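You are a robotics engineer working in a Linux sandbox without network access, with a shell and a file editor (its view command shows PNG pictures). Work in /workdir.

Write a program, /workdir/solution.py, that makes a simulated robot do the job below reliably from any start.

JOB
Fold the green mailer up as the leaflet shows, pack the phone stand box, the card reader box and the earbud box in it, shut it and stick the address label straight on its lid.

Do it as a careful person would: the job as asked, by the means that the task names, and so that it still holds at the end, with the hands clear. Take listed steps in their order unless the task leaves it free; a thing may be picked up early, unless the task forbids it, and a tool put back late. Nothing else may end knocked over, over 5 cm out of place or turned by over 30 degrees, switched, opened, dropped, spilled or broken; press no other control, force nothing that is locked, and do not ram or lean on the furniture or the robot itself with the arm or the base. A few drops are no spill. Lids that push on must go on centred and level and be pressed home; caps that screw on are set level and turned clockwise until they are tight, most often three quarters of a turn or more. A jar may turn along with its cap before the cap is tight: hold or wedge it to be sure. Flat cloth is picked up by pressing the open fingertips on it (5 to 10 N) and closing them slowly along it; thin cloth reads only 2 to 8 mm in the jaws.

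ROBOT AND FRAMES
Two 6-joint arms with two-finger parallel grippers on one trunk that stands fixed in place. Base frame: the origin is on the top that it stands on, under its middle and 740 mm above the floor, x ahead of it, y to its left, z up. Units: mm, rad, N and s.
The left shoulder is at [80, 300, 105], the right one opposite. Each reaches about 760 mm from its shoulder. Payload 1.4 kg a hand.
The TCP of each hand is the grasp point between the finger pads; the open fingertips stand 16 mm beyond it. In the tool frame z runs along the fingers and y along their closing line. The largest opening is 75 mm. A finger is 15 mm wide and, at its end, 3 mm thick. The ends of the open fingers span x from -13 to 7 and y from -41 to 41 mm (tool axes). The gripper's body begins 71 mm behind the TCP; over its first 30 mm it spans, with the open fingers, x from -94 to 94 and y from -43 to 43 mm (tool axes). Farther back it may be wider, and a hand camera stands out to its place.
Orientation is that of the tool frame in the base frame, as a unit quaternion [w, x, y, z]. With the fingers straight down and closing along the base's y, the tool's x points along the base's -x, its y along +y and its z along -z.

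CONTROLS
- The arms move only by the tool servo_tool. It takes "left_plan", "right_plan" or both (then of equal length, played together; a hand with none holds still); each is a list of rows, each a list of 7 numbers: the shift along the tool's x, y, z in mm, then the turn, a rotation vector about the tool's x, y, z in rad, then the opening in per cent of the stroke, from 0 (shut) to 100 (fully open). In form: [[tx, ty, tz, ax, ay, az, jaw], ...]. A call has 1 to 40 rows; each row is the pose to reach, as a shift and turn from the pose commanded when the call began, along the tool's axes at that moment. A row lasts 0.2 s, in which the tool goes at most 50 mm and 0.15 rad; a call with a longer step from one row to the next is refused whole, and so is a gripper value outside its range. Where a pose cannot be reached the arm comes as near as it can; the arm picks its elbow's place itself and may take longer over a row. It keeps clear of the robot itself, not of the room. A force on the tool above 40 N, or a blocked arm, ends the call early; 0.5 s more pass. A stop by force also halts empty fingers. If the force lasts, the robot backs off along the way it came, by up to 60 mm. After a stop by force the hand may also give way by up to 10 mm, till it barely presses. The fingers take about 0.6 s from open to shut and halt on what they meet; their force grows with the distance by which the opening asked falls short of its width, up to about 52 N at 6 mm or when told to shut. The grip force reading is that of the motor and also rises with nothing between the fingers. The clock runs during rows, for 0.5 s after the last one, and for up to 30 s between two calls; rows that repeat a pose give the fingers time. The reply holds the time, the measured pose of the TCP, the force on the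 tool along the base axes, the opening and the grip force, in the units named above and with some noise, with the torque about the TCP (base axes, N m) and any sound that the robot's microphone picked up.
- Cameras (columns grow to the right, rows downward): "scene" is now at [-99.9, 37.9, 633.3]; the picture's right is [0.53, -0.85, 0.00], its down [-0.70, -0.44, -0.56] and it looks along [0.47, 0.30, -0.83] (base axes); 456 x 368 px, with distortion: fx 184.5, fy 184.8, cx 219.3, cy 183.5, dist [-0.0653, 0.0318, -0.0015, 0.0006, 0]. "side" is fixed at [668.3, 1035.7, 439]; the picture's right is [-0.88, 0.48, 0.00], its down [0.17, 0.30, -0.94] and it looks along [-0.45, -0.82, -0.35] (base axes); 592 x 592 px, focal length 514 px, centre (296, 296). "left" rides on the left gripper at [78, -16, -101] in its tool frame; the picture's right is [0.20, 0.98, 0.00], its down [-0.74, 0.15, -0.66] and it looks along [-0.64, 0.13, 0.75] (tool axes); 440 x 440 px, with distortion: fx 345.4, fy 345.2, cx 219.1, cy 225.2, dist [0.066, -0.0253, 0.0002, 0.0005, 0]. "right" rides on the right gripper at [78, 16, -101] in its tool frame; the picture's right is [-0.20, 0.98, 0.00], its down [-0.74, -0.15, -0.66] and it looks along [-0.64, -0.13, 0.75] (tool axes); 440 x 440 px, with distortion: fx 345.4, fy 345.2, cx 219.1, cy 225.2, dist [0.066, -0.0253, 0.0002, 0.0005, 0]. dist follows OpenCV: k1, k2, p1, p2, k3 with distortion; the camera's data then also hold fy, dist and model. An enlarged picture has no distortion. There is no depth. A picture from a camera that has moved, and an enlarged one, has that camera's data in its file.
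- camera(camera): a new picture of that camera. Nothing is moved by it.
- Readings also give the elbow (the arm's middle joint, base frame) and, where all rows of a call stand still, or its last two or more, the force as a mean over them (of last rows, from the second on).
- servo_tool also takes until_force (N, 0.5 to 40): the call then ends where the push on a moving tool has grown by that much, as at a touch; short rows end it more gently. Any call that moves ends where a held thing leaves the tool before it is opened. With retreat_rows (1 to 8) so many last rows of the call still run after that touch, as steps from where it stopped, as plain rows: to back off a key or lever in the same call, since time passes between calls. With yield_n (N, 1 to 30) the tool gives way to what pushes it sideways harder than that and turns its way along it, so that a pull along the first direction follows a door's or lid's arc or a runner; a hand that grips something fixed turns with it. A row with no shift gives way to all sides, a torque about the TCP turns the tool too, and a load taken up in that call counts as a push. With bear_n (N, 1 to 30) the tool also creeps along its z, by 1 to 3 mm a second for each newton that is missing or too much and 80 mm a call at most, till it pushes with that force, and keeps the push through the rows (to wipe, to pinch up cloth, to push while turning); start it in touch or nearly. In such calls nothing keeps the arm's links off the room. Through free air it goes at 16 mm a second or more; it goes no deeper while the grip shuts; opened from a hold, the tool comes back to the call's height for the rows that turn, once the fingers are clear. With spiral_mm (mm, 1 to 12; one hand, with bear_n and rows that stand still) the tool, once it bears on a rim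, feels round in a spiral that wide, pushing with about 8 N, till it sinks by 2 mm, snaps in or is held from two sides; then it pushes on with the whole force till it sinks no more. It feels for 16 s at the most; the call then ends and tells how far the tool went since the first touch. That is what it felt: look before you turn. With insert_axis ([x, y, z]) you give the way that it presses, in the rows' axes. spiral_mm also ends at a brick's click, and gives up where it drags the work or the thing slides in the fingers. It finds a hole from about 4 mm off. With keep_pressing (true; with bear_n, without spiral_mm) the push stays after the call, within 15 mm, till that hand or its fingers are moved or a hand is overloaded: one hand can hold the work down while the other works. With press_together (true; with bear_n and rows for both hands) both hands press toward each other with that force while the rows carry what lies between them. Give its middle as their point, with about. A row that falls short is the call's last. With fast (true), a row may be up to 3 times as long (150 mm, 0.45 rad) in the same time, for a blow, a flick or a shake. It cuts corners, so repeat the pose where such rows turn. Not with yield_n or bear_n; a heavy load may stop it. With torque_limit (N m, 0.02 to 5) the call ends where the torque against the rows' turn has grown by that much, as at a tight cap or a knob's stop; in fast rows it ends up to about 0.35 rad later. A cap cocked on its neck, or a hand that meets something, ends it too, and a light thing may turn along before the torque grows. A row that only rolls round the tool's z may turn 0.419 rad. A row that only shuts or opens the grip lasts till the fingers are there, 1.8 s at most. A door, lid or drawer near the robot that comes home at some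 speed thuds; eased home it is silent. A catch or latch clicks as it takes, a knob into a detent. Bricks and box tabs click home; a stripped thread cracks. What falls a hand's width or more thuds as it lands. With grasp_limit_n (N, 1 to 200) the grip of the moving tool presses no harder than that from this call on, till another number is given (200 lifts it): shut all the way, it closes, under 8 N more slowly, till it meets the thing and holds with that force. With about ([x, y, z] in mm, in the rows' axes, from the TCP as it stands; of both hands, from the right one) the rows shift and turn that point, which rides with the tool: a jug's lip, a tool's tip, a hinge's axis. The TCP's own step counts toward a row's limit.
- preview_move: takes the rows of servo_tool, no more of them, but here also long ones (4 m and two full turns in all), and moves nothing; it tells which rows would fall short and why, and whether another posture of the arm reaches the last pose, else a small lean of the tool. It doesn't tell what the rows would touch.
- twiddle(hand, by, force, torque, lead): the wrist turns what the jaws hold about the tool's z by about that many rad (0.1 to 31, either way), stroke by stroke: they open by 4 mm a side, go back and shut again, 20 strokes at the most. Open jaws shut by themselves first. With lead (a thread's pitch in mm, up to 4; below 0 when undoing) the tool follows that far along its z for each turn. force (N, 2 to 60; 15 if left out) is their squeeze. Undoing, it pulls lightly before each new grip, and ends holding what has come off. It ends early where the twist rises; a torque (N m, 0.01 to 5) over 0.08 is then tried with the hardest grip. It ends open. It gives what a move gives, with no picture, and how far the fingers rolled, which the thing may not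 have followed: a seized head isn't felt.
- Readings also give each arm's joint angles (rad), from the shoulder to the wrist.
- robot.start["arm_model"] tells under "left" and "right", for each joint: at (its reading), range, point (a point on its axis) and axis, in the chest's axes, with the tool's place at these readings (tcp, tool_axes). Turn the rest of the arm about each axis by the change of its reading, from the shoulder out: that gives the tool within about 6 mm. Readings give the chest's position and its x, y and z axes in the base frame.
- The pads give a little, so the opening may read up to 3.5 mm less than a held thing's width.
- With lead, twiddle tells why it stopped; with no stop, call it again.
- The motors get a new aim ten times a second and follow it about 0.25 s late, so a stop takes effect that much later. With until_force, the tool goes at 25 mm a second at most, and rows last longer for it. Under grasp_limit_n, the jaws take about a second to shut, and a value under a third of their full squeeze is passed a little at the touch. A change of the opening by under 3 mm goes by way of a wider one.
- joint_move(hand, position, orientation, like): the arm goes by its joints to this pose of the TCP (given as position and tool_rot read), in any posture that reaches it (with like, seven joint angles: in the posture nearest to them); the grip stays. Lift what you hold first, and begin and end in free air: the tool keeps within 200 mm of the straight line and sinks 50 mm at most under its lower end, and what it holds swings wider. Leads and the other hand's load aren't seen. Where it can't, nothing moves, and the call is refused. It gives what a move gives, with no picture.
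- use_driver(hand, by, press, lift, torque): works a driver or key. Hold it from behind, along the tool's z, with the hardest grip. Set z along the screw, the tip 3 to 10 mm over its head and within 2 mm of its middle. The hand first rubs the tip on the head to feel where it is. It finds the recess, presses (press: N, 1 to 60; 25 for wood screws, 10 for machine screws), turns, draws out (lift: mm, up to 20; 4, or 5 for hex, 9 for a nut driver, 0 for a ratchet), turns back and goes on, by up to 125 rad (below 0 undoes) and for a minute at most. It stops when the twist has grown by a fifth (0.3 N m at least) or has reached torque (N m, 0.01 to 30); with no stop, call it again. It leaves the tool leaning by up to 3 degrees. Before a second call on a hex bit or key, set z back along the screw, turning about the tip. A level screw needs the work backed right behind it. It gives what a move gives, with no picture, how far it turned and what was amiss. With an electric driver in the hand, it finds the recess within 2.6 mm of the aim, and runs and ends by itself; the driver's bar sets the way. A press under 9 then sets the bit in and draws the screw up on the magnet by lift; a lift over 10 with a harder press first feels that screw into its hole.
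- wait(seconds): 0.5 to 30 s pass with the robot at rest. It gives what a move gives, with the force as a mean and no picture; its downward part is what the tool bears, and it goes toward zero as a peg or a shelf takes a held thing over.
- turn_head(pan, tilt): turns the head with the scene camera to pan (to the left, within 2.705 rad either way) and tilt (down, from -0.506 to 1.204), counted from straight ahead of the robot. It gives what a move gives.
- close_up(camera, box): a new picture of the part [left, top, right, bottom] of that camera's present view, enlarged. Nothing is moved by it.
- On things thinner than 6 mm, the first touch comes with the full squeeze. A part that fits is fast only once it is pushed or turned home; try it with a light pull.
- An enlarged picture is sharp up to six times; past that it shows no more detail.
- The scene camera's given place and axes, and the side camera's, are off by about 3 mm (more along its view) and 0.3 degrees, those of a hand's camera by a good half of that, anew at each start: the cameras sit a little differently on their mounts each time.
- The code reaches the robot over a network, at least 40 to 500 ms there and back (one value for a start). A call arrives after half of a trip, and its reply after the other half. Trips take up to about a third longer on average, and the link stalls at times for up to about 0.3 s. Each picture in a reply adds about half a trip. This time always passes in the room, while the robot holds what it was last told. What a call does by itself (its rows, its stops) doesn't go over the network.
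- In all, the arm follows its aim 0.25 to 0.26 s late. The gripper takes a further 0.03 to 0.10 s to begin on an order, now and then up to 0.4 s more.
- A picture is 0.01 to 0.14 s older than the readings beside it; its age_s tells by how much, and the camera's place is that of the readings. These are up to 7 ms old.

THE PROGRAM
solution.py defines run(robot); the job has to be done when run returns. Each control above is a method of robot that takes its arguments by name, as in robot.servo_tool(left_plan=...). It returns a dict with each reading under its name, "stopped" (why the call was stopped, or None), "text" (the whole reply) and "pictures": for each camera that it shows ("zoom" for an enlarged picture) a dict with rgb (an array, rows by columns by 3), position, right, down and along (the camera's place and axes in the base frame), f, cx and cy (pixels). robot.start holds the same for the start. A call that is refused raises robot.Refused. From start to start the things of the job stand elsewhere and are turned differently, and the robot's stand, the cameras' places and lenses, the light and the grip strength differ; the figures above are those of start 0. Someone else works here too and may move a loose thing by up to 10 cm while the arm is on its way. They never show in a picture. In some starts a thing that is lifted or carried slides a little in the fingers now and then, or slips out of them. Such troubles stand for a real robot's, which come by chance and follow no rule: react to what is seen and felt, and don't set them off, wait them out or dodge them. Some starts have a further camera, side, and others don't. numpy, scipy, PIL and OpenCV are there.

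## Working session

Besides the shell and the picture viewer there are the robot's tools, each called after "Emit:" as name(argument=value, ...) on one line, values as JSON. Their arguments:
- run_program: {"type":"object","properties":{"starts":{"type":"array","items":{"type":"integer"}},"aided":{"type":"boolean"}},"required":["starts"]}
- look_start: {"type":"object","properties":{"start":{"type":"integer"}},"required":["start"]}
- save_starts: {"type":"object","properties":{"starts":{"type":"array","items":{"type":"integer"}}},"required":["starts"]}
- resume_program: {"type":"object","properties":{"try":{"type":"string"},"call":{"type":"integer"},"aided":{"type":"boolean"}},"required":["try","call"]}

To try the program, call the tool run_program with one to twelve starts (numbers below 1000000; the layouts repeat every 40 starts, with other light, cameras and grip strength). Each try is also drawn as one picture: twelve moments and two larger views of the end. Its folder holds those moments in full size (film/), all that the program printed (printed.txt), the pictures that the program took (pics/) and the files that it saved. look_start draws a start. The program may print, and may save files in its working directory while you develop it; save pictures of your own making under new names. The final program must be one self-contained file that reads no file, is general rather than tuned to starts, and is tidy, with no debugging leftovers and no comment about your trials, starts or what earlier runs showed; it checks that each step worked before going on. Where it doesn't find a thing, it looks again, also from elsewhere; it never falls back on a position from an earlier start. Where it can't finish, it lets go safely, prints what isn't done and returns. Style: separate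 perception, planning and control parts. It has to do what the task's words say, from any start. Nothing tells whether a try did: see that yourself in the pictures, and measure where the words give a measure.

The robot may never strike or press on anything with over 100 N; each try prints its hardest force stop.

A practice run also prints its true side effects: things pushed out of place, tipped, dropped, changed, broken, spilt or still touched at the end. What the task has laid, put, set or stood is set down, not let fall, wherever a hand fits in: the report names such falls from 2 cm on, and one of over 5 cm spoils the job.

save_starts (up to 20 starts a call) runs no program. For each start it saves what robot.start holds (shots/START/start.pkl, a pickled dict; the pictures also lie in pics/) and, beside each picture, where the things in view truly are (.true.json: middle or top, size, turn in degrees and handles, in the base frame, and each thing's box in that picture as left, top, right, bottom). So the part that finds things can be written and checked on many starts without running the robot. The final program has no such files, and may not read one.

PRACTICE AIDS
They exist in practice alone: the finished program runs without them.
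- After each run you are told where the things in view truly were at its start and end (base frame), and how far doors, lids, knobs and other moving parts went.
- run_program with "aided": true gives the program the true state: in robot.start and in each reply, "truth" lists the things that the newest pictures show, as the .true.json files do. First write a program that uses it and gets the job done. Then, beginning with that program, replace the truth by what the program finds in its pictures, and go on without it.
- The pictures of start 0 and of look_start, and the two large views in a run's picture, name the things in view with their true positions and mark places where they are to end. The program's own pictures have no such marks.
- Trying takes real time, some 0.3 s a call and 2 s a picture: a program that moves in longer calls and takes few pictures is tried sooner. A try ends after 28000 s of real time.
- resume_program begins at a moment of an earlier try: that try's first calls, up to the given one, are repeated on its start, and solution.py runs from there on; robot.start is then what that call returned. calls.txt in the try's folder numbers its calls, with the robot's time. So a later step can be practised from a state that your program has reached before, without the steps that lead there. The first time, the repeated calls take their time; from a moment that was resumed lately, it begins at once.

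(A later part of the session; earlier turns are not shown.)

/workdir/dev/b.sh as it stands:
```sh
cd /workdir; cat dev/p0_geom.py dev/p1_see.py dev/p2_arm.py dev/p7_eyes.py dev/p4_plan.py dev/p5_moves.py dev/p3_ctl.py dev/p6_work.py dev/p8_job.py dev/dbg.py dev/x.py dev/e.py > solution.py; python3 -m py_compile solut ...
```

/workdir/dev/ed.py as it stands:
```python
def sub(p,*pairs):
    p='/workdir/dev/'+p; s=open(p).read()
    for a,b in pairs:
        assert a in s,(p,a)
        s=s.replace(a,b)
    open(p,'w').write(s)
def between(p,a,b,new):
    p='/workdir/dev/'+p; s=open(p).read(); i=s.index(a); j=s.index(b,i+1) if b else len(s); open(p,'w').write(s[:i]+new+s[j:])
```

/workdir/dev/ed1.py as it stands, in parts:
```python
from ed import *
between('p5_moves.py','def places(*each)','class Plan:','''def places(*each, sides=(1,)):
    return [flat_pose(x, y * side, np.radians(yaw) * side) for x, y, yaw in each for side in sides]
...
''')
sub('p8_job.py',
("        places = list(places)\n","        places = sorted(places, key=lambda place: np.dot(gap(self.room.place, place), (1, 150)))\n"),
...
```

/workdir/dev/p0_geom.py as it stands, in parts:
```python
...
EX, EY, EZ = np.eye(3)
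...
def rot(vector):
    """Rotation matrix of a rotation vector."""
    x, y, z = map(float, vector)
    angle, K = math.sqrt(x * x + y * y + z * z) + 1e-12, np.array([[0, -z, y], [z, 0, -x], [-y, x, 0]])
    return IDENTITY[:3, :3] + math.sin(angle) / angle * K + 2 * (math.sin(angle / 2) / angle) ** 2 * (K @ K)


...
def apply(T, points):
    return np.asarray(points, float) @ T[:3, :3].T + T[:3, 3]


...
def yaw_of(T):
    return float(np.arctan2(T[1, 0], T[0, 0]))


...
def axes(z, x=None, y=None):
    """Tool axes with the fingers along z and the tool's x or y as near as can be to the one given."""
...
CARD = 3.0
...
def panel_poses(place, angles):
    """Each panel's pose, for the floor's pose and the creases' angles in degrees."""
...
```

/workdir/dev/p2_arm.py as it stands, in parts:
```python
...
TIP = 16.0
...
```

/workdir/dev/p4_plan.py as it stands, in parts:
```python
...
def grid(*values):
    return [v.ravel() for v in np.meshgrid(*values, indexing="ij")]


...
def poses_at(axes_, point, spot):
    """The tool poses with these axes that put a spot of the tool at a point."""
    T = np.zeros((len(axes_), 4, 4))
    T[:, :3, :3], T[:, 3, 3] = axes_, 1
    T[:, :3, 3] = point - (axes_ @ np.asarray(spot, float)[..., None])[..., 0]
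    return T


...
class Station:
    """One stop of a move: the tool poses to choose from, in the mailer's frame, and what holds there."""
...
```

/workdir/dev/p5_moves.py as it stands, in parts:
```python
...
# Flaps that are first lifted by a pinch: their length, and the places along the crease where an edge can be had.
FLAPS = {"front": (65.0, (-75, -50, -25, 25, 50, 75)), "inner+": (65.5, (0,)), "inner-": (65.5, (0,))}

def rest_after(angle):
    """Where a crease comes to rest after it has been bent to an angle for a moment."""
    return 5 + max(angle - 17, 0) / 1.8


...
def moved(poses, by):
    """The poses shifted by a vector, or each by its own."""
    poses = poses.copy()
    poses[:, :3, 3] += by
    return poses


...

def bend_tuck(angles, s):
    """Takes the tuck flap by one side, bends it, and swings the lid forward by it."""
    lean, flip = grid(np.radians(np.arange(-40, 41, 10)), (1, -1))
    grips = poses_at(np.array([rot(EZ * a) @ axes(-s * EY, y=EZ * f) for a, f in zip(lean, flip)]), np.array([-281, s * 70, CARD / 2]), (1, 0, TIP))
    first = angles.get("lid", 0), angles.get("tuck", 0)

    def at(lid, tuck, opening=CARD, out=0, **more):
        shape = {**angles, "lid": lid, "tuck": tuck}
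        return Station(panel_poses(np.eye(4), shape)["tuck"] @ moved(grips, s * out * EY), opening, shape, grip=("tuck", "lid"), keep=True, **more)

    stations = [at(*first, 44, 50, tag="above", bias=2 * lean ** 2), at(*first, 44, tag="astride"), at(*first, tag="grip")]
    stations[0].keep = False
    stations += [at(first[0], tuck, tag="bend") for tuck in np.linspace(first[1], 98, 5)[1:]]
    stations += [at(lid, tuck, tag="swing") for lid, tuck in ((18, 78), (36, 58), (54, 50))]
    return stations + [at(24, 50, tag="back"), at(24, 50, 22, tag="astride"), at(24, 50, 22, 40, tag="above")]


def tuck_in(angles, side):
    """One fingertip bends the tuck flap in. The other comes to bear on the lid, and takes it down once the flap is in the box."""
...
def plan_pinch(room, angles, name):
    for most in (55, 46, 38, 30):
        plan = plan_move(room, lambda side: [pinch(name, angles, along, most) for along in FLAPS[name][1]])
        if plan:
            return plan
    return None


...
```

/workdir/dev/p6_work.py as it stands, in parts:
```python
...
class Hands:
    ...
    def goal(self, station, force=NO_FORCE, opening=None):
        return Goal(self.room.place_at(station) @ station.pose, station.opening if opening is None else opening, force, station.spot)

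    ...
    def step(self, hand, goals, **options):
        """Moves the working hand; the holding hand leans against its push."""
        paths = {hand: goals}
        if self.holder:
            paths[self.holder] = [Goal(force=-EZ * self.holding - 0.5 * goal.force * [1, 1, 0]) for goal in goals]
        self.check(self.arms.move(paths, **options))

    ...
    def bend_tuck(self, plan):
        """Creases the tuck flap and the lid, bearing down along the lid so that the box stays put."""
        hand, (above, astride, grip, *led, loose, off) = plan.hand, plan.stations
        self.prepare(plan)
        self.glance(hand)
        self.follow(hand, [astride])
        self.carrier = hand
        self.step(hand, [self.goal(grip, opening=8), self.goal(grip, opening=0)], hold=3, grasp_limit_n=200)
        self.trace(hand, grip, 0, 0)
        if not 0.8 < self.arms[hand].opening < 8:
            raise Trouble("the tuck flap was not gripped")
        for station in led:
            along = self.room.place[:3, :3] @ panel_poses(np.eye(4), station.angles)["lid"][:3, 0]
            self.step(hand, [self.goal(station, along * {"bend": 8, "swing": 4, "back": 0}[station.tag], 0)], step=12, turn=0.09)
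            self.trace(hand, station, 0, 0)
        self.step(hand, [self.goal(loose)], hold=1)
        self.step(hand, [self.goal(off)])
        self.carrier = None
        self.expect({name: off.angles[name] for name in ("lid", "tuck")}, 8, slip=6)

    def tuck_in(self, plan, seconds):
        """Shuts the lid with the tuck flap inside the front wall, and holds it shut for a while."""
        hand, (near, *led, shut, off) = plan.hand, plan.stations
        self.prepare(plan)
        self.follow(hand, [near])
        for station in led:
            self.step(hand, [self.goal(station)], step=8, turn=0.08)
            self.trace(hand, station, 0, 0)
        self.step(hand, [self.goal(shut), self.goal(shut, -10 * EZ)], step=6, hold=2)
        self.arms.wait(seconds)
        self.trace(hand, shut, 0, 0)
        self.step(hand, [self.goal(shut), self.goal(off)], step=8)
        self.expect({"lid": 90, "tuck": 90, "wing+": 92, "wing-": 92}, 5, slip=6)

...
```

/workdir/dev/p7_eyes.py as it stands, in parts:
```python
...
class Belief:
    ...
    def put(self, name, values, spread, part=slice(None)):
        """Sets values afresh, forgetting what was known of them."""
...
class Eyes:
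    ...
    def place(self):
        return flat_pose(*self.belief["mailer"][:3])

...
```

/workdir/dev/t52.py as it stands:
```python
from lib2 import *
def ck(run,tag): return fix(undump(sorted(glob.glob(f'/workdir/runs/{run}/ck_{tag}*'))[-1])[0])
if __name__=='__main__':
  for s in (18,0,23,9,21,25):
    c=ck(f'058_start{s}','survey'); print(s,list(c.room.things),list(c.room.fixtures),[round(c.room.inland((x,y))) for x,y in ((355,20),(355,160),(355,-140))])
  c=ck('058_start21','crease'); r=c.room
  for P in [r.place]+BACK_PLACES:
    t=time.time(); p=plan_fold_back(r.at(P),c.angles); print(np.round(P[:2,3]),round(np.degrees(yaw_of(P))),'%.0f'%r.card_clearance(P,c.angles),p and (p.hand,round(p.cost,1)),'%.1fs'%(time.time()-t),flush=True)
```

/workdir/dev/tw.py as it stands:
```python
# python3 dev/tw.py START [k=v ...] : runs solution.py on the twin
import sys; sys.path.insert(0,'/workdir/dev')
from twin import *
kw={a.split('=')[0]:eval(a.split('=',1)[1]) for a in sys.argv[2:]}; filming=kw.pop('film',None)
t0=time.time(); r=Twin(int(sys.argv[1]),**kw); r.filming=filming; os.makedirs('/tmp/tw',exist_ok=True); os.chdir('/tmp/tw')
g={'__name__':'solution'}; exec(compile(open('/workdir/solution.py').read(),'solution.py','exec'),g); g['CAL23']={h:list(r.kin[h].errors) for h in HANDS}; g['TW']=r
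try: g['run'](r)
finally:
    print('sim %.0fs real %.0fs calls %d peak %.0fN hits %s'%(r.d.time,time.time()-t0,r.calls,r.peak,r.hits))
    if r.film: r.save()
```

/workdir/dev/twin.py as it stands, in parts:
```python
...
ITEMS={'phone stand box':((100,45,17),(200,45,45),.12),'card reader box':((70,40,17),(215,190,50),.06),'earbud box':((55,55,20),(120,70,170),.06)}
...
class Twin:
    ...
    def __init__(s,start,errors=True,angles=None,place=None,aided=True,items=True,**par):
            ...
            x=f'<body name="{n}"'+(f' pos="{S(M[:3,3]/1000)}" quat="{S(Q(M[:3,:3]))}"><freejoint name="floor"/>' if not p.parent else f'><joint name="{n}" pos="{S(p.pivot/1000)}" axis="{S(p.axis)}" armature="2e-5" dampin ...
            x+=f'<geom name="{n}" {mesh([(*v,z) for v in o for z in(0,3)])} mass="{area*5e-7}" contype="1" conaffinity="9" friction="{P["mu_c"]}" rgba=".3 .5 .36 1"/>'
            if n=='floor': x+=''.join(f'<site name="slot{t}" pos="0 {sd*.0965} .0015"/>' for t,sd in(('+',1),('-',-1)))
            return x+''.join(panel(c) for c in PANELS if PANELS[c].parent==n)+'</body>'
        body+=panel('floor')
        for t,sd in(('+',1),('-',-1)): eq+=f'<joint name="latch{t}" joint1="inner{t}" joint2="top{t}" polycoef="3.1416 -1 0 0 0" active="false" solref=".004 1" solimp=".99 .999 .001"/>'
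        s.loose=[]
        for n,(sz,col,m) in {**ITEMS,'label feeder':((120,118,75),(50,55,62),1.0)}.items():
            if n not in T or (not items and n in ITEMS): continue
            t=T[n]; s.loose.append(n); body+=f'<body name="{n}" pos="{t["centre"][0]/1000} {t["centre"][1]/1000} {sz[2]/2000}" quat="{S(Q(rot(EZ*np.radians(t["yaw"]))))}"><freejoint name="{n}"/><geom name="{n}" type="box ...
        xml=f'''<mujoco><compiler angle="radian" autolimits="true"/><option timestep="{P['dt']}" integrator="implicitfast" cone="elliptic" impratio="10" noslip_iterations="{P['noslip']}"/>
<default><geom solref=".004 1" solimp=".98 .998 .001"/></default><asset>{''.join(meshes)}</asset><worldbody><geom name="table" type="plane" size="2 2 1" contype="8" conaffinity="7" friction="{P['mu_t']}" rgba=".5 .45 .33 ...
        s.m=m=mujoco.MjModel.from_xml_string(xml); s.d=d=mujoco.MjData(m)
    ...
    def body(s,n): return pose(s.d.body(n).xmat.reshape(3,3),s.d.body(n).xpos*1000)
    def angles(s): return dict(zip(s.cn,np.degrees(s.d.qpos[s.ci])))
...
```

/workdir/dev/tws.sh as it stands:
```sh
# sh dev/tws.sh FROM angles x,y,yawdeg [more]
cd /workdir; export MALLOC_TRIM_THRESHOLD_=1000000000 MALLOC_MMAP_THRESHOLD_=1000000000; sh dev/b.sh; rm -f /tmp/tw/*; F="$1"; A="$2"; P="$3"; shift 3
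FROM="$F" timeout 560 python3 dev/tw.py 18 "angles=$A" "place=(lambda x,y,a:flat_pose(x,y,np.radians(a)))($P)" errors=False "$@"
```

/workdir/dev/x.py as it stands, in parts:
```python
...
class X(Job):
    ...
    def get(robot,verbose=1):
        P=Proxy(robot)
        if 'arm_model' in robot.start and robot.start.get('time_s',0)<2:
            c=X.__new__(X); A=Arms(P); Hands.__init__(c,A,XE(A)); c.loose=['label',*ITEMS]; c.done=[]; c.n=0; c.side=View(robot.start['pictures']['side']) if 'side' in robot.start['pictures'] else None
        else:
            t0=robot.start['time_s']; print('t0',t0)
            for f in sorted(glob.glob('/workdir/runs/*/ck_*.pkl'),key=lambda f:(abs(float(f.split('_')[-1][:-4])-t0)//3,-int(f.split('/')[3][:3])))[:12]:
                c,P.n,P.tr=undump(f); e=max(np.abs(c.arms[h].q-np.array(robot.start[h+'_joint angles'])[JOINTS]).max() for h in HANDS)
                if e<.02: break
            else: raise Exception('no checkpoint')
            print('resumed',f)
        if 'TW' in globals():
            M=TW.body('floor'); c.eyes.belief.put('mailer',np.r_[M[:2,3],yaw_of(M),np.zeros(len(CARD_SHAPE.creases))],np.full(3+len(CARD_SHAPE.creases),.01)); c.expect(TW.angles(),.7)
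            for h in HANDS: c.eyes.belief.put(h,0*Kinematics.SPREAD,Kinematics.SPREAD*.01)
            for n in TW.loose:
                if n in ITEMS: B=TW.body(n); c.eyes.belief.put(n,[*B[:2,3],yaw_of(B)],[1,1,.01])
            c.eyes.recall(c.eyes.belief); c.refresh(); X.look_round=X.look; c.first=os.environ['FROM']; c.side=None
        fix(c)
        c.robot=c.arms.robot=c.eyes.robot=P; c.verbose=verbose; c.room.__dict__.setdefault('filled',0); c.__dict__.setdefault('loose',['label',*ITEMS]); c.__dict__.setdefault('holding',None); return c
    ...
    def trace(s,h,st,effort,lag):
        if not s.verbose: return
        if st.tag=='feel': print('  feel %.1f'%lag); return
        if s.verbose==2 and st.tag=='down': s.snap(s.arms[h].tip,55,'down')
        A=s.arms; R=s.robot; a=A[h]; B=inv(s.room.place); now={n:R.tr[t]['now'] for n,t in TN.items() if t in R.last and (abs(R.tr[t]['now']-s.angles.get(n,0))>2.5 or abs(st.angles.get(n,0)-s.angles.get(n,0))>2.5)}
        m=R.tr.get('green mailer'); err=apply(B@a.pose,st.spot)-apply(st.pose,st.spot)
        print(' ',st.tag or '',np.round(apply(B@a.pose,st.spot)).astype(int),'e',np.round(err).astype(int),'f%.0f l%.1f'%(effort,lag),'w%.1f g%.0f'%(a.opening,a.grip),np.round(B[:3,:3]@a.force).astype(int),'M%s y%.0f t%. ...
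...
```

```bash
cd /workdir; sed -n 101,124p dev/twin.py | cut -c1-240; sed -n 212,216p dev/twin.py | cut -c1-260;  sh dev/tws.sh tb "{$(cat dev/box.txt),'wing+':94,'wing-':94,'lid':-4}" 345,60,-30 items=False; cut -c1-180 /tmp/tw/log.txt | head -50
```

```text
    def touching(s):
        o={}
        for a,b,f,_ in s.contacts():
            k=(a.split('_')[0],b.split('_')[0])
            if k[0]!='table' or k[1].startswith(HANDS): o[k]=o.get(k,0)+f
        return ', '.join('%s|%s %.1f'%(*k,np.linalg.norm(f)) for k,f in o.items() if np.linalg.norm(f)>.2)
    def run(s,t,to=None):
        m,d,P=s.m,s.d,s.P; n=max(1,round(t/.02)); frm={h:d.ctrl[s.ai[h]].copy() for h in HANDS}
        for i in range(n):
            for h in HANDS:
                if to and h in to: d.ctrl[s.ai[h]]=frm[h]+(to[h]-frm[h])*(i+1)/n
                w=2000*d.joint(h+'f1').qpos[0]; s.jnow[h]=np.clip(s.jnow[h]+np.clip((s.jaw[h] or -6)-s.jnow[h],-2.5,2.5),w-7,w+7); a=m.actuator(h+'g'); d.ctrl[a.id]=s.jnow[h]/2000; a.forcerange[0]=-2*min(52,s.limit[h])
            a=d.qpos[s.ci]; r=s.plastic; sg=np.sign(a-r); y=np.radians(P['y0']); x=a*sg-y; r=r*sg
            r=np.maximum(r,np.where(x>0,x/(1+P['h0']),x)); r+=np.maximum(np.where(x>0,x/(1+P['h1']),x)-r,0)*.02/P['tau']; s.plastic=np.where(sg==0,s.plastic,r*sg); m.qpos_spring[s.ci]=s.plastic
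            s.dmg=np.maximum(getattr(s,'dmg',0),np.abs(np.degrees(s.plastic))); ke=P['k']*s.clen*17*(P['g']+(1-P['g'])*np.exp(-s.dmg/8))/(17+.85*s.dmg); m.jnt_stiffness[s.cj]=ke; m.dof_frictionloss[s.cd]=ke*np.radians(P['f'])
            for t_ in'+-':
                k=m.equality('latch'+t_).id
                if not d.eq_active[k]:
                    p=apply(inv(s.body('floor'))@s.body('inner'+t_),(0,240*(1 if t_=='+' else -1),1.5))
                    if abs(p[1])>95 and p[2]<4 and d.joint('top'+t_).qpos[0]>1: d.eq_active[k]=1; s.sound.append('click')
            mujoco.mj_step(m,d,round(.02/P['dt']))
        for a,b,f,_ in s.contacts():
            k=(a.split('_')[0],b.split('_')[0])
            if (a.startswith(HANDS) and 'finger' not in a) or (b.startswith(HANDS) and 'finger' not in b) or (a.startswith(HANDS) and b.startswith(HANDS) and a[0]!=b[0]): s.hits[k]=max(s.hits.get(k,0),round(float(np.linalg.norm(f)),1))
    def shot(s,az=30,el=35,half=200,at=(0,0,50),tag=''):
        M=s.body('floor'); M=flat_pose(*M[:2,3],yaw_of(M)); az,el=np.radians([az,el]); z=-M[:3,:3]@[np.cos(az)*np.cos(el),np.sin(az)*np.cos(el),np.sin(el)]
        im=s.render(pose(axes(z,y=-EZ),apply(M,at)-z*1200),160*1200/half,np.array([160.,140]),np.array([320,280]))[:,:,::-1].copy(); cv2.putText(im,f'{s.calls} {tag}',(3,14),0,.45,(0,255,255),1); s.film.append(im)
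    def save(s,cols=5,most=20): montage([s.film[i] for i in np.unique(np.linspace(0,len(s.film)-1,most).round().astype(int))],cols)
Trouble('the tuck panel did not stay folded')
sim 24s real 5s calls 13 peak 13N hits {('right camera', 'lid'): 2.9}
  SOUND heard: click
  SOUND heard: click
PLAN right 0.3 b89 d10 -> b99 d3 
  astride [-84 -70 221] e [0 0 0] f0 l0.0 w44.0 g0 [ 1 -1  0] M[0 0] y0 t0 
  grip [-84 -70 221] e [0 0 0] f0 l0.0 w2.5 g52 [2 0 1] M[0 0] y-0 t0 
  bend [-68 -70 218] e [ 1  0 -2] f0 l0.0 w-0.0 g52 [ 8  3 -4] M[-48   0] y-0 t0 back=90 lid=14 tuck=4
  bend [-58 -74 195] e [  0  -4 -18] f0 l0.0 w-0.0 g52 [ 2  1 -8] M[-92  -1] y-3 t2 back=90 lid=35 tuck=6
  bend [-49 -72 187] e [  0  -2 -14] f0 l0.0 w0.2 g52 [  7   3 -11] M[-177   15] y-7 t34 back=90 lid=34
  bend [-46 -71 169] e [  0  -1 -18] f0 l0.0 w2.0 g52 [-2  1 -6] M[-274  -41] y-5 t76 lid=15 tuck=5
  swing [ -3 -71 176] e [-3 -1 -7] f0 l0.0 w1.6 g52 [ -5  -1 -11] M[-228 -135] y39 t74 lid=15 tuck=6
  swing [ 29 -72 163] e [-5 -2 -5] f0 l0.0 w1.8 g52 [-3 -5 -6] M[-128 -244] y-23 t71 back=90 lid=14 tuck=5
  swing [ 56 -71 134] e [-6 -1 -4] f0 l0.0 w2.2 g52 [-1 -1  1] M[ -81 -277] y23 t79 lid=14
  back [ 10 -70 191] e [0 0 0] f0 l0.0 w-0.1 g52 [ 2 -1  1] M[ -91 -236] y-4 t115 back=90 lid=14
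crease_lid: the tuck panel did not stay folded
Traceback (most recent call last):
  File "solution.py", line 2566, in attempt
    return step(*args)
  File "solution.py", line 2741, in crease_lid
    self.confirm(plan.hand, {"lid": 5, "tuck": 25})
    ~~~~~~~~~~~~^^^^^^^^^^^^^^^^^^^^^^^^^^^^^^^^^^^
  File "solution.py", line 2605, in confirm
    raise Trouble(f"the {name} panel did not stay folded")
solution.Trouble: the tuck panel did not stay folded
```

```bash
cd /workdir; sed -n 20,36p dev/twin.py | cut -c1-330; grep -n "s.loose.append" dev/twin.py | cut -c230-; grep -n "FINGER =" -A3 dev/p2_arm.py
```

```text
            if n in TN and TN[n] in T: e+=np.linalg.norm(apply(M,[*p.outline.mean(0),0])[:2]-T[TN[n]]['centre'][:2])
        if 'inside' in T: e+=np.linalg.norm(apply(M,[-4,0,0])[:2]-T['inside']['top'][:2])
        if best is None or e<best[0]: best=e,M
    return best[1]
def S(v): return ' '.join('%.6g'%x for x in np.ravel(v))
def Q(R): x,y,z,w=Rotation.from_matrix(R).as_quat(); return [w,x,y,z]
class Refused(Exception): pass
class Twin:
    Refused=Refused
    def __init__(s,start,errors=True,angles=None,place=None,aided=True,items=True,**par):
        s.P=P={**PAR,**par}; s.aided=aided; s.rng=rng=np.random.default_rng(start); s.number=start
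        s.st=st=pickle.load(open(f'/workdir/shots/{start%40}/start.pkl','rb')); T=things(start)
        s.kin={h:Kinematics(st['arm_model'][h],np.array(st['chest position'])) for h in HANDS}
        for h in HANDS:
            if errors: s.kin[h].errors=rng.normal(0,1,41)*Kinematics.SPREAD*0.1; s.kin[h].errors[12:24]=0
        s.mount={h:inv(s._rp(st,h))@View(st['pictures'][h]).pose for h in HANDS}
        meshes=[]; s.colour={}
="{S(np.array(sz)/2000)}" mass="{m}" contype="1" conaffinity="9" friction=".5" rgba="{S(np.array(col)/255)} 1"/></body>'
12:FINGER = np.array([(TIP, -5, 3), (-5, -24, 7), (-30, -46, 16), (-42, -61, 21), (-54, -94, 25), (-66, -94, 25)])
13-
14-
15-def finger_points(opening, side):
```

```bash
cd /workdir; sed -n 1,9p dev/twin.py | cut -c1-330; sed -n 39,56p dev/twin.py | grep -n -i finger | cut -c1-500; sed -n 1,25p dev/p2_arm.py
```

```text
"""Local MuJoCo stand-in for the robot (dev only)."""
import mujoco, os, sys
for _f in ('p0_geom','p1_see','p2_arm','dbg'): exec(open(f'/workdir/dev/{_f}.py').read())
from scipy.spatial import ConvexHull
PAR=dict(mu_f=1.0,mu_c=0.45,mu_t=0.4,k=4.2,g=.6,y0=17,f=5,h0=.85,h1=.55,tau=7,noslip=0,dt=0.002,kp=[250,450,450,25,25,20],lag=[.7,3,1.5,10,9.5,8])
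TN={'front':'front wall','back':'back wall','lid':'lid','tuck':'tuck flap'}
for t,s in (('+','right'),('-','left')):
    for a,b in (('front ear','front ear'),('back ear','back ear'),('outer','outer wall'),('top','wall top'),('inner','inner wall'),('wing','lid wing')): TN[a+t]=s+' '+b
ITEMS={'phone stand box':((100,45,17),(200,45,45),.12),'card reader box':((70,40,17),(215,190,50),.06),'earbud box':((55,55,20),(120,70,170),.06)}
13:                fp=finger_points(0,sd); b+=f'<body name="{h}f{sd}" gravcomp="1"><inertial pos="{S(tp((0,0,-30))/1000)}" mass=".05" diaginertia="1e-4 1e-4 1e-4"/><joint name="{h}f{sd}" type="slide" axis="{S(F[:3,1]*sd)}" range="0 .0375" armature=".3" damping="60" solreflimit=".004 1" solimplimit=".99 .999 .001"/>'
14:                b+=''.join(g(f'finger{sd}_{i}',mesh(tp(fp[i:i+2].reshape(-1,3)))) for i in range(len(fp)-1))+'</body>'


# ----------------------------------------------------------------------------
# The arms' model. Joint vectors and poses may be stacked along leading axes.
# ----------------------------------------------------------------------------

JOINTS = [0, 1, 3, 4, 5, 6]
TIP = 16.0
FULL = 75.0
STIFFNESS = np.array([250, 450, 450, 25, 25, 20.0])  # N m for each rad that a joint is held off its aim
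# Sections of a finger, from its tip back: z, least x, thickness.
FINGER = np.array([(TIP, -5, 3), (-5, -24, 7), (-30, -46, 16), (-42, -61, 21), (-54, -94, 25), (-66, -94, 25)])


def finger_points(opening, side):
    """Corner points of one finger in the tool frame, section by section."""
    return np.array([[(x, side * (opening / 2 + t), z) for x in (back, 7) for t in (0, thick)] for z, back, thick in FINGER])


class Kinematics:
    """The chain as the readings give it, and the errors by which the true arm departs from it."""

    UPPER, FORE, CRANK, WRIST, HAND, ASIDE = 264.0, 245.0, 60.0, 74.0, 166.2, 44.0
    # Spread of: joint offsets, sag per N m, play with the last turn, play with gravity, camera shift and turn,
    # base shift and tilt, and of what is left over, which holds only near one posture.
```

```bash
cd /workdir; cat > dev/e1.py <<'E'
from ed import *
between('p5_moves.py','def bend_tuck(angles, s):','def tuck_in(','''def bend_tuck(angles, s):
    """Takes the tuck flap by one side and bends it. The lid leans back and is borne down on meanwhile, so that the box stays put."""
    lean, flip = grid(np.radians(np.arange(-40, 41, 10)), (1, -1))
    grips = poses_at(np.array([rot(EZ * a) @ axes(-s * EY, y=EZ * f) for a, f in zip(lean, flip)]), np.array([-277, s * 66, CARD / 2]), (1, 0, TIP))
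    lid, tuck, rest = angles.get("lid", 0), angles.get("tuck", 0), rest_after(104)

    def at(lid, tuck, opening=CARD, out=0, **more):
        shape = {**angles, "lid": lid, "tuck": tuck}
        return Station(panel_poses(np.eye(4), shape)["tuck"] @ moved(grips, s * out * EY), opening, shape, grip=("tuck", "lid"), keep=True, **more)

    stations = [at(lid, tuck, 44, 50, tag="above", bias=2 * lean ** 2), at(lid, tuck, 44, tag="astride"), at(lid, tuck, tag="grip")]
    stations[0].keep = False
    stations += [at(90 - angles["back"] - back, max(bend, tuck), tag="bend", press=press) for back, bend, press in (
        (10, 0, 10), (13, 8, 16), (16, 24, 16), (17, 50, 10), (17, 78, 7), (17, 104, 7), (12, 78, 5))]
    return stations + [at(lid, rest, tag="back"), at(lid, rest, 26, tag="astride"), at(lid, rest, 26, 44, tag="above")]


''')
between('p6_work.py','        for station in led:\n            along =','            self.trace(hand, station, 0, 0)\n        self.step(hand, [self.goal(loose)]','''        for station in led:
            along = self.room.place[:3, :3] @ panel_poses(np.eye(4), station.angles)["lid"][:3, 0]
            self.step(hand, [self.goal(station, along * station.press, 0)], step=8, turn=0.09, hold=1)
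''')
sub('p6_work.py',('"""Creases the tuck flap and the lid, bearing down along the lid so that the box stays put."""','"""Creases the tuck flap."""'))
sub('p8_job.py',('{"lid": 5, "tuck": 25}','{"tuck": 35}'))
sub('twin.py',("            if n not in T or (not items and n in ITEMS): continue\n            t=T[n];","            if n not in T or (not items and n in ITEMS): continue\n            t=T[n]; zz=0\n            if items=='in' and n in ITEMS: t={'centre':apply(M,(7,0,0)),'yaw':np.degrees(yaw_of(M))+90}; zz=3.1+17.05*list(ITEMS).index(n)\n           "),
 ('{sz[2]/2000}" quat','{sz[2]/2000+zz/1000}" quat'))
sub('x.py',("                if n in ITEMS: B=TW.body(n);","                if n in ITEMS and np.linalg.norm(TW.body(n)[:2,3]-M[:2,3])<30: c.room.filled=54; c.loose.remove(n)\n                elif n in ITEMS: B=TW.body(n);"))
E
cd dev; python3 e1.py; cd ..; sh dev/tws.sh tb "{$(cat dev/box.txt),'wing+':94,'wing-':94,'lid':-4}" 345,60,-30 "items='in'"; cut -c1-180 /tmp/tw/log.txt | head -50
```

```text
Trouble('the tuck panel did not stay folded')
sim 25s real 9s calls 13 peak 28N hits {}
  SOUND heard: click
  SOUND heard: click
PLAN right 0.8 b91 d-10 -> b83 d-7 
  astride [-83 -66 217] e [0 0 0] f0 l0.0 w44.0 g0 [ 1 -1  0] M[0 0] y0 t0 
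  grip [-83 -66 217] e [0 0 0] f0 l0.0 w2.7 g52 [ 2 -1  1] M[0 0] y-0 t0 
  bend [-90 -66 215] e [ 1  0 -1] f0 l0.0 w2.7 g52 [0 4 9] M[0 2] y-0 t0 lid=-8
  bend [-90 -66 211] e [ 4  0 -4] f0 l0.0 w2.7 g52 [-5  2 14] M[2 0] y-1 t0 back=90 lid=-13 tuck=8
  bend [-86 -66 205] e [ 8  0 -8] f0 l0.0 w2.6 g52 [5 2 7] M[ 4 -1] y-2 t0 back=90 lid=-13 tuck=21
  bend [-77 -66 200] e [ 7  0 -8] f0 l0.0 w2.7 g52 [-1  2  5] M[ 3 -3] y-3 t0 lid=-6 tuck=42
  bend [-71 -66 194] e [ 4  0 -3] f0 l0.0 w2.5 g52 [0 0 2] M[-14   6] y-9 t4 back=90 lid=5 tuck=57
  bend [-68 -67 168] e [  3  -1 -17] f0 l0.0 w1.7 g52 [-2 -3  1] M[-81  -3] y-11 t2 back=90 lid=40 tuck=45
  bend [-61 -67 177] e [  2  -1 -20] f0 l0.0 w1.5 g52 [ 0  0 -2] M[-85   5] y-9 t8 back=90 lid=34 tuck=24
  back [-60 -66 204] e [-2  0 -4] f0 l0.0 w-0.2 g52 [ 6  5 -3] M[-94  24] y-5 t19 front=86 back=90 lid=22 tuck=7
crease_lid: the tuck panel did not stay folded
Traceback (most recent call last):
  File "solution.py", line 2566, in attempt
    return step(*args)
  File "solution.py", line 2741, in crease_lid
    self.confirm(plan.hand, {"tuck": 35})
    ~~~~~~~~~~~~^^^^^^^^^^^^^^^^^^^^^^^^^
  File "solution.py", line 2605, in confirm
    raise Trouble(f"the {name} panel did not stay folded")
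solution.Trouble: the tuck panel did not stay folded
```

```bash
cd /workdir; cat dev/t57.py | cut -c1-250; sed -n 120,189p dev/p3_ctl.py
```

```text
# t57.py op "(yaws)" : feasibility map
from t52 import *
r0=Room(KINS,np.eye(4),{}); r0.table=np.float32([(-400,-900),(408,-900),(408,900),(-400,900)])
a0={'front':90,'front ear+':-25,'front ear-':-25,'inner+':22,'inner-':22}
a1={**a0,'back':84,'back ear+':-7,'back ear-':-7}
a2={**a1,'front':80,'back':78,**{n:78 for n in PANELS if 'ear' in n}}
a3={**a2,'outer+':46,'outer-':46}
a4=side_at(side_at(a3,'+',90,180),'-',90,180)
a5={**a4,'wing+':95,'wing-':95}
def pk(r,n,f,src):
    r=copy.copy(r); r.things={n:Box(flat_pose(*src,0.3),ITEMS[n].size)}; r.filled=f; return plan_pack(r,a5,n)
OPS={'back':({**a0,'back':42},plan_fold_back),'fe':(a1,lambda r,a:plan_ear(r,a,'front ear-')),'be':({**a1,'front ear-':78},lambda r,a:plan_ear(r,a,'back ear-')),
 'curl':(a2,lambda r,a:plan_curl(r,a,'-')),'roll':(a3,lambda r,a:plan_roll(r,a,'-')),'wing':({**a4,'wing+':95},lambda r,a:plan_wing(r,a,'wing-')),
 'pack':(a5,lambda r,a:pk(r,'phone stand box',0,(280,470))),'pack3':(a5,lambda r,a:pk(r,'earbud box',34,(280,470))),'tb':(a5,plan_bend_tuck),'ti':({**a5,'lid':24,'tuck':50},plan_tuck_in),
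 'pi':({'front':60},lambda r,a:plan_pinch(r,a,'inner-')),'bend':({'front':60,'inner+':22,'inner-':22},plan_bend_front),'crease':(a0,plan_crease_back)}
if __name__=='__main__':
 XS=eval(os.environ.get('XS','(260,300,340)')); YS=eval(os.environ.get('YS','(-120,-60,0,60,120)'))
 for op in sys.argv[1].split(','):
  A,f=OPS[op]; print(op,XS,YS)
  for yaw in eval(sys.argv[2]):
    o=''
    for x in XS:
      for y in YS:
        P=flat_pose(x,y,np.radians(yaw)); r=r0.at(P); r.filled=54*(op in('tb','ti'))
        if r.card_clearance(P,A)<3: o+='  xx '; continue
        p=f(r,A); o+=' %s%.1f'%(p.hand[0],p.cost) if p else '  -- '
      o+='|'
    if re.search('[lr]',o): print('%4d'%yaw,o,flush=True)
                    rows[hand].append((q, a[1] + (b[1] - a[1]) * t, a[2] + (b[2] - a[2]) * t))
        return self.play({hand: r + r[-1:] * hold for hand, r in rows.items()}, **options)

    def play(self, rows, holding=False, **options):
        """Runs rows {hand: [(joint readings, the joints' give, opening), ...]} of equal length.

        Where a thing leaves the fingers, they go on unless they are to keep holding it."""
        for _ in range(1000):
            rows = self.within_limits(rows)
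            why = self.send({hand: each[:40] for hand, each in rows.items()}, **options)
            done = 40
            if why:
                if "left the tool" not in why or (holding and min(self.arm[hand].opening for hand in rows) < 0.8):
                    return why
                done = int(re.search(r"row (\d+)", why)[1])
                for hand, each in rows.items():
                    self.arm[hand].jaw = each[min(done, len(each)) - 1][2]
                done = max(min(done, len(each) - 1), 1)
            rows = {hand: each[done:] for hand, each in rows.items()}
            if not any(rows.values()):
                break
        return None

    def send(self, rows, **options):
        plans, last = {}, {}
        for hand, each in rows.items():
            arm, plans[hand + "_plan"] = self.arm[hand], []
            for q, give, jaw in each:
                arm.drive = np.clip(arm.drive + (q - arm.q_aim) / 0.003, -1, 1)
                arm.trim = arm.trim * np.exp(-np.abs(q - arm.q_aim).max())
                arm.q_aim, arm.give, arm.jaw = q, give, jaw
                last[hand] = arm.kin.as_read(np.clip(q + give + arm.trim + LAG * arm.drive, arm.kin.low, arm.kin.high))
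                D = inv(arm.sent) @ last[hand]
                plans[hand + "_plan"].append([*map(float, D[:3, 3]), *map(float, rotvec(D[:3, :3])), float(np.clip(100 * jaw / FULL, 0, 100))])
        reply = self.take(self.robot.servo_tool(**plans, **options))
        short = [line for line in reply["text"].splitlines() if "out of reach" in line or "short by" in line]
        for hand in rows:
            self.arm[hand].sent = last[hand]
            if reply["stopped"] or any(line.startswith(hand) for line in short):
                self.arm[hand].aim_here()
        return reply["stopped"] or (short[0] if short else None)

    def within_limits(self, rows):
        """The same rows, with more put in wherever a step would be too long."""
        def fill(a, b):
            share = 0
            for hand in rows:
                ends = np.array([a[hand][0] + a[hand][1], b[hand][0] + b[hand][1]])
                distance, angle = gap(*self.arm[hand].kin.forward(ends))
                share = max(share, distance / 38, angle / 0.105, np.abs(ends[0] - ends[1]).max() / 0.2)
            if share <= 1:
                return [b]
            count = int(np.ceil(share))
            parts = [{h: tuple(u + (v - u) * i / count for u, v in zip(a[h], b[h])) for h in rows} for i in range(count + 1)]
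            return [row for pair in zip(parts, parts[1:]) for row in fill(*pair)]

        done = [{hand: (self.arm[hand].q_aim, self.arm[hand].give, self.arm[hand].jaw) for hand in rows}]
        for row in zip(*rows.values()):
            done += fill(done[-1], dict(zip(rows, row)))
        return {hand: [row[hand] for row in done[1:]] for hand in rows}

    def settle(self, hands, tries=3, tolerance=0.8):
        """Trims the aims in free air until the tools stand where they are wanted."""
        for _ in range(tries):
            off = [self.arm[h] for h in hands if np.linalg.norm(self.arm[h].tip - apply(self.arm[h].aim, (0, 0, TIP))) > tolerance]
            if not off:
                break
            for arm in off:
                arm.trim = np.clip(arm.trim + 0.7 * (arm.q_aim - arm.q), -0.03, 0.03)
            self.play({arm.hand: [(arm.q_aim, arm.give, arm.jaw)] * 2 for arm in off})
```

```bash
cd /workdir; cat > dev/e1.py <<'E'
from ed import *
sub('p5_moves.py',('"inner-": (65.5, (0,))}','"inner-": (65.5, (0,)), "tuck": (59.0, (-45, 0, 45))}'))
sub('t57.py',(" 'pi':("," 'pt':({'front':60},lambda r,a:plan_pinch(r,a,'tuck')),'pi':("),("a0={'front':90,","a0={'tuck':float(os.environ.get('TK',25)),'front':90,"))
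E
cd dev; python3 e1.py; export MALLOC_TRIM_THRESHOLD_=1000000000 MALLOC_MMAP_THRESHOLD_=1000000000; (XS="(260,300,345)" YS="(-120,0,120,240)" python3 t57.py pt "range(-105,106,15)" > /tmp/a1 & XS="(260,300,345)" YS="(-120,0,120,240)" python3 t57.py pi "range(-105,106,15)" > /tmp/a2; wait); paste /tmp/a1 /tmp/a2 | head -0; cat /tmp/a1 /tmp/a2
```

```text
pt (260, 300, 345) (-120, 0, 120, 240)
-105  l0.6 l0.4 l0.4 l0.4| l0.6 l0.4 l0.4 l0.4| l0.6 l0.4 l0.4 l0.4|
 -90  r0.7 l0.5 l0.4 l0.4| r0.8 l0.5 l0.4 l0.4| l0.9 l0.5 l0.4 l0.4|
 -75  r0.6 l1.0 l0.7 l0.4| r0.5 l0.9 l0.4 l0.4| r0.6 l0.6 l0.4 l0.4|
 -60  r0.5 r2.4  --  l0.7| r0.4 l1.0 l1.4 l0.4| r0.4 l0.7 l0.6 l0.4|
 -45  r0.6 r1.5  --   -- | r0.5 r0.9  --  l1.1| r0.4 r0.6 l2.0 l0.7|
 -30   --  r1.5  --   -- | l1.8 r0.7 r1.1  -- | r0.5 r0.5 r0.8  -- |
 -15   --   --   --   -- |  --   --  r0.8  -- | l1.2 r0.6 r0.6  -- |
   0   --   --   --  r1.9|  --   --   --  r0.8| l0.8  --  r0.8 r0.8|
  15  l1.2  --   --  r1.4| l0.8  --   --  r1.3| l0.6 l0.6 r1.2 r0.9|
  30  l1.7 l1.5  --   -- | l1.1 l0.7 r1.8 r1.2| l0.8 l0.5 l0.5 l0.4|
  45   --  l1.4 l0.6 l1.1|  --  l0.9 l0.5 l0.4| r2.0 l0.6 l0.4 l0.4|
  60   --  l2.4 l0.5 l0.4| r1.4 r0.9 l0.4 l0.4| r0.7 r0.7 l0.4 l0.4|
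  75  r0.7 r1.0 l0.6 l0.4| r0.4 r0.9 l0.5 l0.4| r0.4 r0.6 l0.6 l0.4|
  90  r0.4 r0.5 l0.7  xx | r0.4 r0.5 l0.8 l0.4| r0.4 r0.5 l1.2 l0.4|
 105  r0.4 r0.4 r0.6  xx | r0.4 r0.4 r0.6 l0.5| r0.4 r0.4 r0.6 l0.6|
pi (260, 300, 345) (-120, 0, 120, 240)
-105   --   --  r0.8  -- | r0.9 r0.6 r0.6  -- | r0.5 r0.5 r0.6  -- |
 -90   --   --  r1.5  -- | l0.7  --  r0.7  -- | l0.7 r0.6 r0.7  -- |
 -75  l0.9  --   --  r1.1| l0.6 l1.0 l1.4 r1.3| l0.6 l0.6 l0.9  -- |
 -60  l0.9  --   --  r1.2| l0.9 l1.3 l1.0 r1.3|  --  l0.6 l0.6  -- |
 -45   --  l0.9 r1.7  -- |  --  l0.6 l0.7 l1.5|  --  l0.6 l0.6 l0.9|
 -30   --  l0.8 l1.2 l1.1|  --  l0.8 l0.6 l0.7| r1.7 l0.8 l0.6 l0.6|
 -15   --  l1.5 l0.6 l0.7|  --  r0.8 l0.6 l0.6| r0.8 r0.9 l0.6 l0.6|
   0   --  r0.8 l0.6 l0.6| r0.9 r0.7 l0.6 l0.6| r0.6 r0.7 l0.7 l0.6|
  15  r0.9 r0.6 l0.5 l0.6| r0.6 r0.6 l0.7 l0.6| r0.6 r0.6 r0.8 l0.6|
  30  r0.6 r0.6 l0.6 l0.6| r0.6 r0.6 r0.6 l0.6| r0.6 r0.6 r0.6 l0.6|
  45  r0.6 r0.6 r0.6 l0.4| r0.6 r0.6 r0.6 l0.5| r0.6 r0.6 r0.7 l0.7|
  60  r0.6 r0.6 r0.7 l0.4| r0.6 r0.6 r0.8 l0.5| r0.6 r0.8  --  l1.8|
  75  r0.6 r0.6 l0.8 l0.4| r0.6 r0.8  --  l0.5| r1.0  --   --   -- |
  90  r0.6 l0.9 l0.6  xx | r0.7 r2.5 l0.8 l0.5|  --   --   --   -- |
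 105  r0.5 l0.7 l0.4  xx | r1.8 l0.8 l0.7 l0.5|  --   --  l1.0 l1.0|
```

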